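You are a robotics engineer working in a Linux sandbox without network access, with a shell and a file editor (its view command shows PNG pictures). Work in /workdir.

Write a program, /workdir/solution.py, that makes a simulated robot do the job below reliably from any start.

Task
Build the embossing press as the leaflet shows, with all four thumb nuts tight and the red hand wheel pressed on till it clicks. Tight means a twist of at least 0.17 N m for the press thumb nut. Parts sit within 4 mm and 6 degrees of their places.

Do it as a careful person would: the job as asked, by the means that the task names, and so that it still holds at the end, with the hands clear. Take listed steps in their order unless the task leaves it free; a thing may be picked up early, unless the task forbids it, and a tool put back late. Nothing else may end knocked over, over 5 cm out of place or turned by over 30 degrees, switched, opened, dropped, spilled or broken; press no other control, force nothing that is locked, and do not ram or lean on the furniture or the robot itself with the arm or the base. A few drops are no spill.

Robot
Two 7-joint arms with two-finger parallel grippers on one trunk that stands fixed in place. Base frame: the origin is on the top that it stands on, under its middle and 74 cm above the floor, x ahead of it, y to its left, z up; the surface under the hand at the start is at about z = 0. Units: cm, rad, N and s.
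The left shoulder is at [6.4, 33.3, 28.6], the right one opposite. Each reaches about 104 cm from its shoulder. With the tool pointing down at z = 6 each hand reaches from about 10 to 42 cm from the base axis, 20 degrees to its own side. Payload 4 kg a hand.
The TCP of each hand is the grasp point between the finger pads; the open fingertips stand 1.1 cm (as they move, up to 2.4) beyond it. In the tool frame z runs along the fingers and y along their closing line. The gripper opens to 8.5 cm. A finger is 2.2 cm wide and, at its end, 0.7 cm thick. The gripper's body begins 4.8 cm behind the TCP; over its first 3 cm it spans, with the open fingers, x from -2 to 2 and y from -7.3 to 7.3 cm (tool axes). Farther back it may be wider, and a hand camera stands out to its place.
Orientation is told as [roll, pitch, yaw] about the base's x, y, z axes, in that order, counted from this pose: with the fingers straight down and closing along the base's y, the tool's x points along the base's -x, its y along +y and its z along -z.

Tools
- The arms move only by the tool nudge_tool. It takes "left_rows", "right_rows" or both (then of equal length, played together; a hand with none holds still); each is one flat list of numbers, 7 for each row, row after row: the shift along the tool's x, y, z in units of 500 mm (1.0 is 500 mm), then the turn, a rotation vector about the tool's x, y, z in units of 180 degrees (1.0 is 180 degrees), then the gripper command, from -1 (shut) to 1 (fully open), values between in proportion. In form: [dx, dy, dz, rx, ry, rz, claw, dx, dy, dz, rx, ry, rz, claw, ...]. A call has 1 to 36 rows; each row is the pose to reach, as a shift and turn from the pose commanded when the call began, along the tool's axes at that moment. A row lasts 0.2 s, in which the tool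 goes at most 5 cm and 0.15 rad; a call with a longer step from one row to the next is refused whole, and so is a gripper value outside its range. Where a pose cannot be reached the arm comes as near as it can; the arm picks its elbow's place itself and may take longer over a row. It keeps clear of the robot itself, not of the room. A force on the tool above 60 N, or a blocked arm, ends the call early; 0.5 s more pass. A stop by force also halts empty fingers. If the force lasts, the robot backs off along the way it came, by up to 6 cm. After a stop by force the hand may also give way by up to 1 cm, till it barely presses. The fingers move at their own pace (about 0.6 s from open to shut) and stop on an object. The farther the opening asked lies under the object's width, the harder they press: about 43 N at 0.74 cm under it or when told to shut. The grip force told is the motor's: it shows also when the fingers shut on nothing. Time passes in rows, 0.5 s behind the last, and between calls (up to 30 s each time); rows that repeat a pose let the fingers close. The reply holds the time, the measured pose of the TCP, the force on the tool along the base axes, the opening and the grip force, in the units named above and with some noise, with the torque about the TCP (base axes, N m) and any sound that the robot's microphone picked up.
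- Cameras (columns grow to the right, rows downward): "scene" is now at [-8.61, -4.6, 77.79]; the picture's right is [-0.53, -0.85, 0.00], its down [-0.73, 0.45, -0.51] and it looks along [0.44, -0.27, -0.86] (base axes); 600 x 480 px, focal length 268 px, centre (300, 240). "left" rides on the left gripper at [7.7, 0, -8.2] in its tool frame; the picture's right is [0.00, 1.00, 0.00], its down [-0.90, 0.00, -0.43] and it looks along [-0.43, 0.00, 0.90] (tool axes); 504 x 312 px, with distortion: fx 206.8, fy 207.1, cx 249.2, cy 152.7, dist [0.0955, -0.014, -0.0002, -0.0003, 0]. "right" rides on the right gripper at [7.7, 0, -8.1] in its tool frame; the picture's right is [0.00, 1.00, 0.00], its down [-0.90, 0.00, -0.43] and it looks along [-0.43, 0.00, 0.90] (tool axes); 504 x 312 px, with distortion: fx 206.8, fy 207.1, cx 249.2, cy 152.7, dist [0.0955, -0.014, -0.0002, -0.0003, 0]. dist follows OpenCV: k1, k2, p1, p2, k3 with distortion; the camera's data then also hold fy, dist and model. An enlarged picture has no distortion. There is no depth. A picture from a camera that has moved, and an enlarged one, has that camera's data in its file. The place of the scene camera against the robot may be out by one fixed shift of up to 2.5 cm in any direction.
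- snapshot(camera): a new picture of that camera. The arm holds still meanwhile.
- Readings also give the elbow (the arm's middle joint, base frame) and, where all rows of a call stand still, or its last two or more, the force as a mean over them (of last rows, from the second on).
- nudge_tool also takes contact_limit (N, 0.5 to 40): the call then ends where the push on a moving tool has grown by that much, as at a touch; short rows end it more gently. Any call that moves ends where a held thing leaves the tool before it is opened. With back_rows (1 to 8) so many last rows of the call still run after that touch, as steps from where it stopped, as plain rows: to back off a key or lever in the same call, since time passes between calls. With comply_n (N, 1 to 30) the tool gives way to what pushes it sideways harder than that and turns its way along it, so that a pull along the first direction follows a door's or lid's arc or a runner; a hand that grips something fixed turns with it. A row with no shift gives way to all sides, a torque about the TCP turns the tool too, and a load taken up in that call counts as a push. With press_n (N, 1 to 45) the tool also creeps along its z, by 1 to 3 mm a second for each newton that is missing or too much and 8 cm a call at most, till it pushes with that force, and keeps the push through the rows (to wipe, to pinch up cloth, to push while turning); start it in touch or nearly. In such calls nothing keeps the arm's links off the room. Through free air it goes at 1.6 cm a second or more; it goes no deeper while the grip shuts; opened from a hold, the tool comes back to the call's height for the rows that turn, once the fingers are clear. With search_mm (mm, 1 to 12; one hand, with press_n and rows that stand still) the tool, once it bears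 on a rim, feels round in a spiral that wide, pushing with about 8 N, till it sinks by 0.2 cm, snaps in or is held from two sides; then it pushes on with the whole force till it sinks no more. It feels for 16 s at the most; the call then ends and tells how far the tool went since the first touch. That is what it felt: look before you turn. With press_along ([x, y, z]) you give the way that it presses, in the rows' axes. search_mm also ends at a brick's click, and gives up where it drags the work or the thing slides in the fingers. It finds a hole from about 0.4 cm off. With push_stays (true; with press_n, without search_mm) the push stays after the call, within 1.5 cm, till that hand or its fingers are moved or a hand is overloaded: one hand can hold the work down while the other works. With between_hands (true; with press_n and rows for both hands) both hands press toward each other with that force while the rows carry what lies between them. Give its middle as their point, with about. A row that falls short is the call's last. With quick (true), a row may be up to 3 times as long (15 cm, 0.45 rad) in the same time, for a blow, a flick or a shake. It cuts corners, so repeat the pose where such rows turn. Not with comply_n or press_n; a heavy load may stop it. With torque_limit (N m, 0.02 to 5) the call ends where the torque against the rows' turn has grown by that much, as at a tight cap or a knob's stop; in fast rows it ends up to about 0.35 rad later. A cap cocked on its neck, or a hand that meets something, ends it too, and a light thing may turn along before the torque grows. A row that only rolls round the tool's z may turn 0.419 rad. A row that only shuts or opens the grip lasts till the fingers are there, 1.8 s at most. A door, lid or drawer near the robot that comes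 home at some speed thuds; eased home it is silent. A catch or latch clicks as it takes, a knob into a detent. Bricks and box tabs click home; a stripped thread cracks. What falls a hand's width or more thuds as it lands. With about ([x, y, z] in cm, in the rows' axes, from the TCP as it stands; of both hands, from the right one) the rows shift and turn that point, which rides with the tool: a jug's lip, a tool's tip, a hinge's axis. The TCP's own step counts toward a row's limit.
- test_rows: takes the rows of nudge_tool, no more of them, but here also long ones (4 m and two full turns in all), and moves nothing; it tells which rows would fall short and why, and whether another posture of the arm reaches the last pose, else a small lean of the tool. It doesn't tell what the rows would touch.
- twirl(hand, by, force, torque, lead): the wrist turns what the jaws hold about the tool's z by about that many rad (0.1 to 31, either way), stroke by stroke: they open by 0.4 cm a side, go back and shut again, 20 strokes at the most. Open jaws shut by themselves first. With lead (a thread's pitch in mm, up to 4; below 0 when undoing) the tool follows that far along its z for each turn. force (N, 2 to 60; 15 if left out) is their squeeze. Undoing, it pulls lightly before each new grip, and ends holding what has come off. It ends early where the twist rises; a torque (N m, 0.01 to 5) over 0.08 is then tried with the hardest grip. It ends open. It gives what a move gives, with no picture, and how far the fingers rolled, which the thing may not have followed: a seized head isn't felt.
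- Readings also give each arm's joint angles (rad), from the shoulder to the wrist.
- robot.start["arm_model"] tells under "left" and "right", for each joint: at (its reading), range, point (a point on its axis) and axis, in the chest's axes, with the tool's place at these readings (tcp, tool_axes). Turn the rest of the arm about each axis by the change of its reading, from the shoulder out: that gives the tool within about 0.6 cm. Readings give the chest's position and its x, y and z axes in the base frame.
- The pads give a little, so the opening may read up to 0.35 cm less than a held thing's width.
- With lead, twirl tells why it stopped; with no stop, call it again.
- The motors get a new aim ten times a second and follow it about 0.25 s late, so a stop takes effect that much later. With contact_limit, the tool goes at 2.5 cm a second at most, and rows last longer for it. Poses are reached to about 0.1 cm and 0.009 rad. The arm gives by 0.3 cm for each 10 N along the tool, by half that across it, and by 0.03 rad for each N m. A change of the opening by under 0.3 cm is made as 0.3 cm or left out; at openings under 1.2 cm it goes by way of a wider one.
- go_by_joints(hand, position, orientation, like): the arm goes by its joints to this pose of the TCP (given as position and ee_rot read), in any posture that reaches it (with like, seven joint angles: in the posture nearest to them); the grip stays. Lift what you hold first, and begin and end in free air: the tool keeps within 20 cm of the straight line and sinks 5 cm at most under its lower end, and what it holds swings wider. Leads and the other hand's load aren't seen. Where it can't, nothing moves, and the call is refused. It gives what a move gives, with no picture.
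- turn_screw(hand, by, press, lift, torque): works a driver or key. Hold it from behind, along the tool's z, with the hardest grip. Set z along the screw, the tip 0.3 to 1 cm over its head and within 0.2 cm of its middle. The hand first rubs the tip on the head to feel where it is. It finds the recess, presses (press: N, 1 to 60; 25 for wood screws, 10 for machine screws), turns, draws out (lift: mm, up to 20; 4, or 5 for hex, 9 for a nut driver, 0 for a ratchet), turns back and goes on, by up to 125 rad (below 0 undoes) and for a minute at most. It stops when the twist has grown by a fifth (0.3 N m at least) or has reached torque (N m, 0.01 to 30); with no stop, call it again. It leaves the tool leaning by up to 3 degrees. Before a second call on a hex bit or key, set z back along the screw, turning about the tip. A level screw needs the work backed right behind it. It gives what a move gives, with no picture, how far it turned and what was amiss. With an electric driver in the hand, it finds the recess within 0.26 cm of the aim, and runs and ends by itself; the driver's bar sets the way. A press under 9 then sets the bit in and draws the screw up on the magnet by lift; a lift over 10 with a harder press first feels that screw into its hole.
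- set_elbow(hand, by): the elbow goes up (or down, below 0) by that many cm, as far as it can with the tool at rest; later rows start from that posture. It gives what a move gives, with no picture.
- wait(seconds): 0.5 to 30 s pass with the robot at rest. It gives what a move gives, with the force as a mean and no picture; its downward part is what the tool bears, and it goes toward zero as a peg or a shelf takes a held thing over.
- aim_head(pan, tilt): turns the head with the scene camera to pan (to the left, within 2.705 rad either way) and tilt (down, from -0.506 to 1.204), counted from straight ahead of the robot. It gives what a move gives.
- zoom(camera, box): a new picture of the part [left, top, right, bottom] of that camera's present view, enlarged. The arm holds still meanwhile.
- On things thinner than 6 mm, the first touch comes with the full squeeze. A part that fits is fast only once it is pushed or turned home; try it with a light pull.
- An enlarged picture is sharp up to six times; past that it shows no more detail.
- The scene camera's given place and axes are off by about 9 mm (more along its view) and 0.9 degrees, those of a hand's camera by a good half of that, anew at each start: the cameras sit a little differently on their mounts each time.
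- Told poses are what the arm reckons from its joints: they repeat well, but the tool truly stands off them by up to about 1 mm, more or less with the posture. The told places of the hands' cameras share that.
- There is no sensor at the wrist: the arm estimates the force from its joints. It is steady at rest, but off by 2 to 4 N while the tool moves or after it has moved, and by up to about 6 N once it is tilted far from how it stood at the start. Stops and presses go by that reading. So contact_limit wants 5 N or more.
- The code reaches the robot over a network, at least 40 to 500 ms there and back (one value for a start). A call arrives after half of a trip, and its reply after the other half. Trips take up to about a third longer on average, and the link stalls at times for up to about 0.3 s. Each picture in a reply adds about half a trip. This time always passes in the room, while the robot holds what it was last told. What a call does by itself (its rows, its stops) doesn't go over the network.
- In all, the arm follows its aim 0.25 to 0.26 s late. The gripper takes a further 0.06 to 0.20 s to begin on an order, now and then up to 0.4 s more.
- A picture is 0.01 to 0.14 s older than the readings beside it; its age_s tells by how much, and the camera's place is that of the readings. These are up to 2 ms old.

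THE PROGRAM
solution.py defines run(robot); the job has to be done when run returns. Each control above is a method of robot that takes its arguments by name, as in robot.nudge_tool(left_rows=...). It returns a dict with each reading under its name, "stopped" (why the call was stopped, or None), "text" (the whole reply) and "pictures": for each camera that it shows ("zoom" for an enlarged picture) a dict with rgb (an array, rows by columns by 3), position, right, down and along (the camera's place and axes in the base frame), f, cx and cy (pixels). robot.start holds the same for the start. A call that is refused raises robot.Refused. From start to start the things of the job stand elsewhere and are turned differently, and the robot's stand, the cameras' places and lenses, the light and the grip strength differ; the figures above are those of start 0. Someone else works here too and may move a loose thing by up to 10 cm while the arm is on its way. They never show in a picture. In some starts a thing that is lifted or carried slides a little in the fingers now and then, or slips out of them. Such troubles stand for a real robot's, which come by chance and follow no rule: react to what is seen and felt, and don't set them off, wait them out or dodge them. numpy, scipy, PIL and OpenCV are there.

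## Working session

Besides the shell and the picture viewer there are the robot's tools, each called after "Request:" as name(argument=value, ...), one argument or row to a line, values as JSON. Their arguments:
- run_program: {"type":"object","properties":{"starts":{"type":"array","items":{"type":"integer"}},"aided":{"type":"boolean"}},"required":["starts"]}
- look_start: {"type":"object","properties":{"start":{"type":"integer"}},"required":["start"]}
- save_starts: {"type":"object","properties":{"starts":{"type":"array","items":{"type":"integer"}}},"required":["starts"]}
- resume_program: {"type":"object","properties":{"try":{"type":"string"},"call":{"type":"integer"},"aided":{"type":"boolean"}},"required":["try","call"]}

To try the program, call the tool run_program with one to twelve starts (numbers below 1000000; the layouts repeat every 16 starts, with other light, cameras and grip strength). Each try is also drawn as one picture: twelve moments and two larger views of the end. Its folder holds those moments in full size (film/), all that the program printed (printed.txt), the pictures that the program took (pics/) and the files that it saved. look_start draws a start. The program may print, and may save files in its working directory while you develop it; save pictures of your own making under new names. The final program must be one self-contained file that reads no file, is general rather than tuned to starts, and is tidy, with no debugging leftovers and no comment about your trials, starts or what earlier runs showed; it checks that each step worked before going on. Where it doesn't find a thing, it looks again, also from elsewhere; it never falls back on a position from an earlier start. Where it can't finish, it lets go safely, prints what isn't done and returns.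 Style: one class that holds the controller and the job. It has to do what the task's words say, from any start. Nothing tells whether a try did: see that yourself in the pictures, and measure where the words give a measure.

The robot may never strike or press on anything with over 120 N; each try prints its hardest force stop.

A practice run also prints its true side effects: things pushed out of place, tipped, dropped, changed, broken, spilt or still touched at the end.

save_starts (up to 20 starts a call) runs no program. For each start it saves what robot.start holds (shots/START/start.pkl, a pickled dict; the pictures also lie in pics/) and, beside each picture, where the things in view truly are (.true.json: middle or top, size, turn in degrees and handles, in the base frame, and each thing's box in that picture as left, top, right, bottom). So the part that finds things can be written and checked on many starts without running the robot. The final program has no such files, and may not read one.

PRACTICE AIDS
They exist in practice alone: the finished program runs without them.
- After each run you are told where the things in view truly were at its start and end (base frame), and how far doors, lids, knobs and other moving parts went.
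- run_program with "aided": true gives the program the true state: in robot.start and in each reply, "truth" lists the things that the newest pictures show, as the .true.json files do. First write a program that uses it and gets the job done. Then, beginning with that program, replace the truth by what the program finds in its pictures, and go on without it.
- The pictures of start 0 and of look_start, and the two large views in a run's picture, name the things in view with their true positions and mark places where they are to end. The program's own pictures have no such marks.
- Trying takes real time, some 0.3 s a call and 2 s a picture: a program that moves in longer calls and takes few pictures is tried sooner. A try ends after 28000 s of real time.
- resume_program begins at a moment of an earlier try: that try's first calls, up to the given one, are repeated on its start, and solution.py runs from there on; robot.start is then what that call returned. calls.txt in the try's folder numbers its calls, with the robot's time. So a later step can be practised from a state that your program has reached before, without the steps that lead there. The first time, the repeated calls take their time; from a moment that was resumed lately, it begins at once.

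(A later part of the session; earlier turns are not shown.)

View /workdir/dev/m.png

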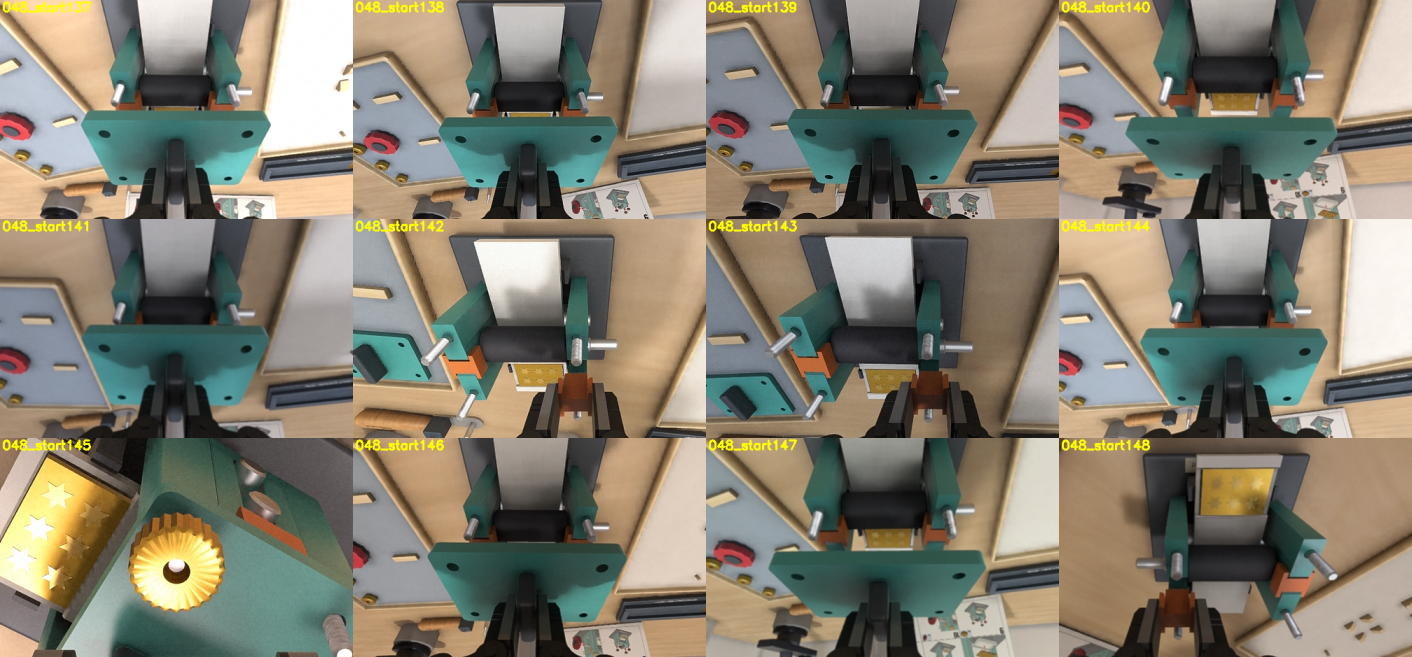

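```bash
cd /workdir && md5sum solution.py final_v2.py && python3 -m py_compile solution.py && wc -l solution.py && grep -nE "open\(|pickle|truth|imwrite|np\.save|np\.load|\.json|start [0-9]|trial|earlier run" solution.py; grep -nE "^class |^def |^import |^from " solution.py; ls -d runs/048_*; for d in runs/048_*; do echo "== $d"; cat $d/printed.txt; done
```

```text
59b3c788de2c6a613c6e2dba01d2c19d  solution.py
59b3c788de2c6a613c6e2dba01d2c19d  final_v2.py
1828 solution.py
8:import functools
9:import itertools
10:from types import SimpleNamespace as Record
12:import cv2
13:import numpy as np
14:from scipy.optimize import least_squares
15:from scipy.spatial import ConvexHull, KDTree
16:from scipy.spatial.transform import Rotation
23:def unit(v):
27:def wrap(angle):
31:def pose(place=(0, 0, 0), axes=np.eye(3)):
37:def shift(x=0.0, y=0.0, z=0.0):
41:def turn(axis, angle):
45:def step(vector):
50:def vector_of(T):
54:def inv(T):
58:def apply(T, points):
62:def flat(x, y, z, yaw):
66:def yaw_of(T):
70:def on_table(T, height=0.0):
75:def angle_between(a, b):
79:def between(a, b, pace, turn_pace=0.13):
86:def along(corners, pace, turn_pace=0.13):
91:def apart(a, b):
99:def heading(T):
104:def hanging(T):
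111:def box(x, y, z):
117:def ring(radius, z, x=0.0, y=0.0, n=24):
122:def drum(radius, z0, z1, x=0.0, y=0.0, top=None, n=24):
126:def axle(radius, x0, x1):
130:def slab(x, y, z0, z1, corner):
136:def padded(points, margin):
140:def edge_samples(a, b, spacing):
145:def depth_in(solids, points):
150:def make_shape(bodies, marks=(), spacing=0.25):
180:def moved_solid(s, T):
186:def outside_of(points, places):
192:def joined(pieces):
200:def hidden(shape, T, eye, points):
225:def span(side, near, far):
229:def base_shape():
239:def frame_shape():
245:def roller_shape(*extra):
249:def bed_shape():
256:def block_shape():
261:def nut_shape():
265:def kind(shape, colour, core, rest=0.6, repeats=2, roll=None, sure=0.85, lies=()):
274:def grid(x, y, z):
311:def tip_length(width):
317:def hand_shape(width):
335:def clearance(a, A, b, B):
354:def arm_from(model, chest):
364:def forward(arm, q):
379:def solve_joints(arm, goals, q, rounds):
396:def postures(arm, paths):
430:def leeway(arm, q, poses):
441:def routes(start, goal, n=25):
456:def ramp(x, zero, one):
460:def log_colour(rgb):
466:def wood_colour(rgb):
474:def colour_maps(rgb, wood):
488:def camera_pose(picture):
493:def make_view(picture, lens, wood, screens=()):
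502:def project(view, points):
507:def ground_points(view, pixels, z):
512:def inside(view, pixels, margin=2):
516:def sample(image, pixels, *layer):
521:def edge_maps(view, blur):
537:def facing(shape, index, eye):
543:def in_sight(view, points, blockers):
550:def visible_edges(view, shape, T, blockers):
555:def pose_scores(view, part, poses, index, core, blur):
573:def stepped(T, about, vectors):
580:def search_pose(views, part, T, about, spread, blockers):
601:def match_edges(view, shape, T, index, reach):
622:def fit_pose(views, part, T, spread, about=None, blockers=(), search=True):
661:def track(views, part, T, spread, about=None, blockers=(), wider=()):
673:def spot(view, part, rest, area, count):
708:def spot_tumbled(views, part, near, blockers, count):
736:def label_evidence(view, T):
748:def star_evidence(views, T):
759:def calibration(sightings):
785:def grip(width, level, tips, yaws, places=((0, 0),), tilts=(0.0,), play=1.2):
830:def spare_grips(name, T, bite):
857:def likeness(a, b):
863:def seat(name, T, entry=0.0, home=0.25):
883:def new_thing(name, T, score):
889:def twins(name, T):
895:def half_turns(name, T):
902:def misfit(name, T, place):
910:def height_in(name, T, place):
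917:def centre_of(name, T):
921:def middle_of(thing):
925:def corners_of(thing):
930:def outline_of(name):
934:def covers(a, b):
940:def settled(name, T):
964:class PressBuilder:
1827:def run(robot):
runs/048_start137
runs/048_start138
runs/048_start139
runs/048_start140
runs/048_start141
runs/048_start142
runs/048_start143
runs/048_start144
runs/048_start145
runs/048_start146
runs/048_start147
runs/048_start148
== runs/048_start137
The press is built.
== runs/048_start138
The press is built.
== runs/048_start139
Setback: the jaws missed the nut.
The press is built.
== runs/048_start140
The press is built.
== runs/048_start141
The press is built.
== runs/048_start142
The press is built.
== runs/048_start143
The press is built.
== runs/048_start144
Setback: the jaws missed the nut.
The press is built.
== runs/048_start145
The press is built.
== runs/048_start146
Setback: the jaws missed the nut.
Setback: the nut is not where it was.
Setback: the nut is not where it was.
Setback: the nut or the press was not seen.
The press is built.
== runs/048_start147
Setback: the die was not seen in its seat.
The press is built.
== runs/048_start148
The press is built.
```

View /workdir/runs/048_start146/film.png

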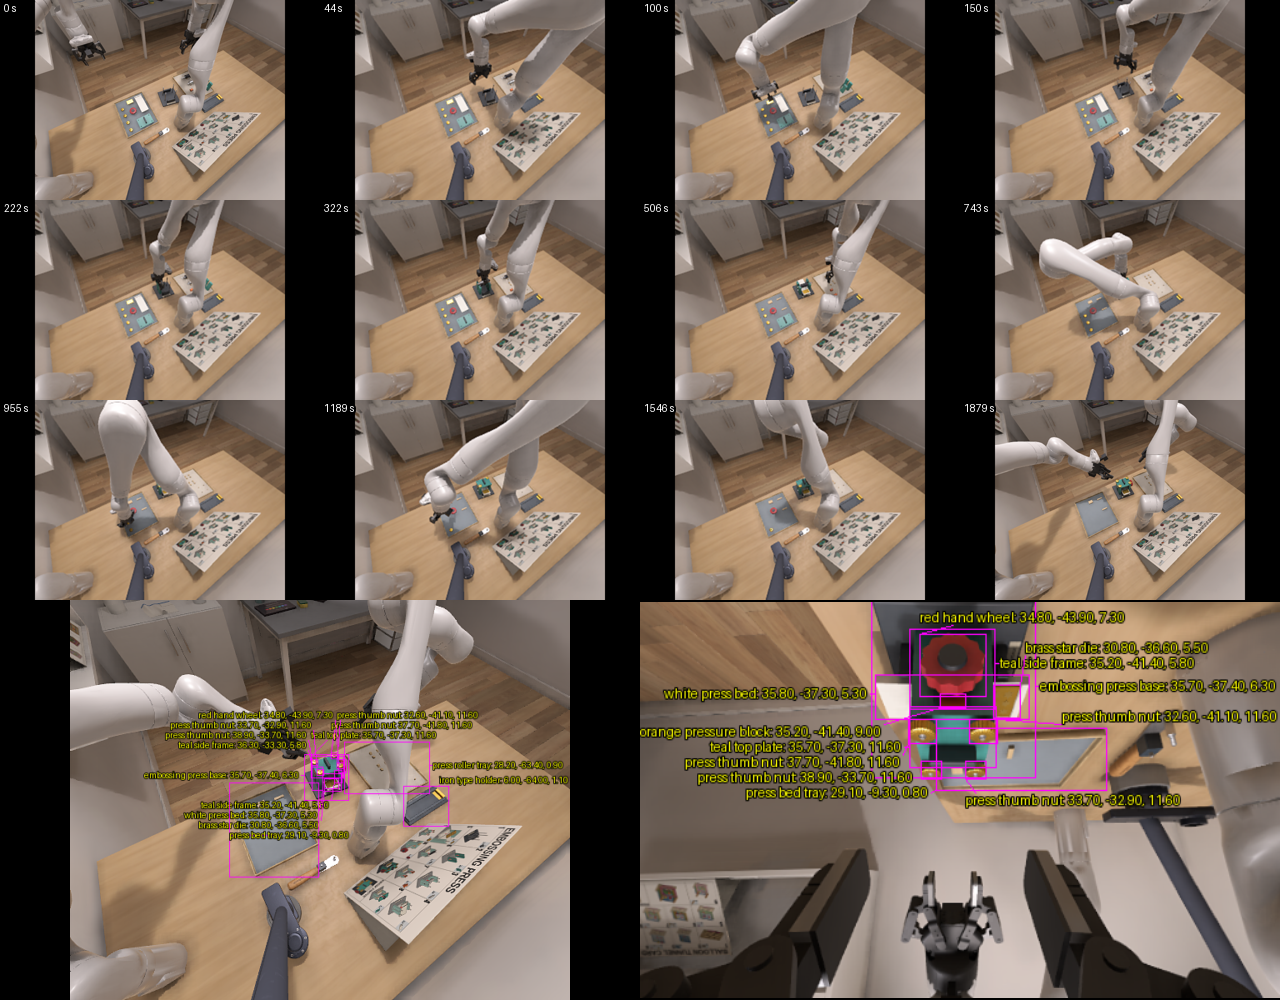

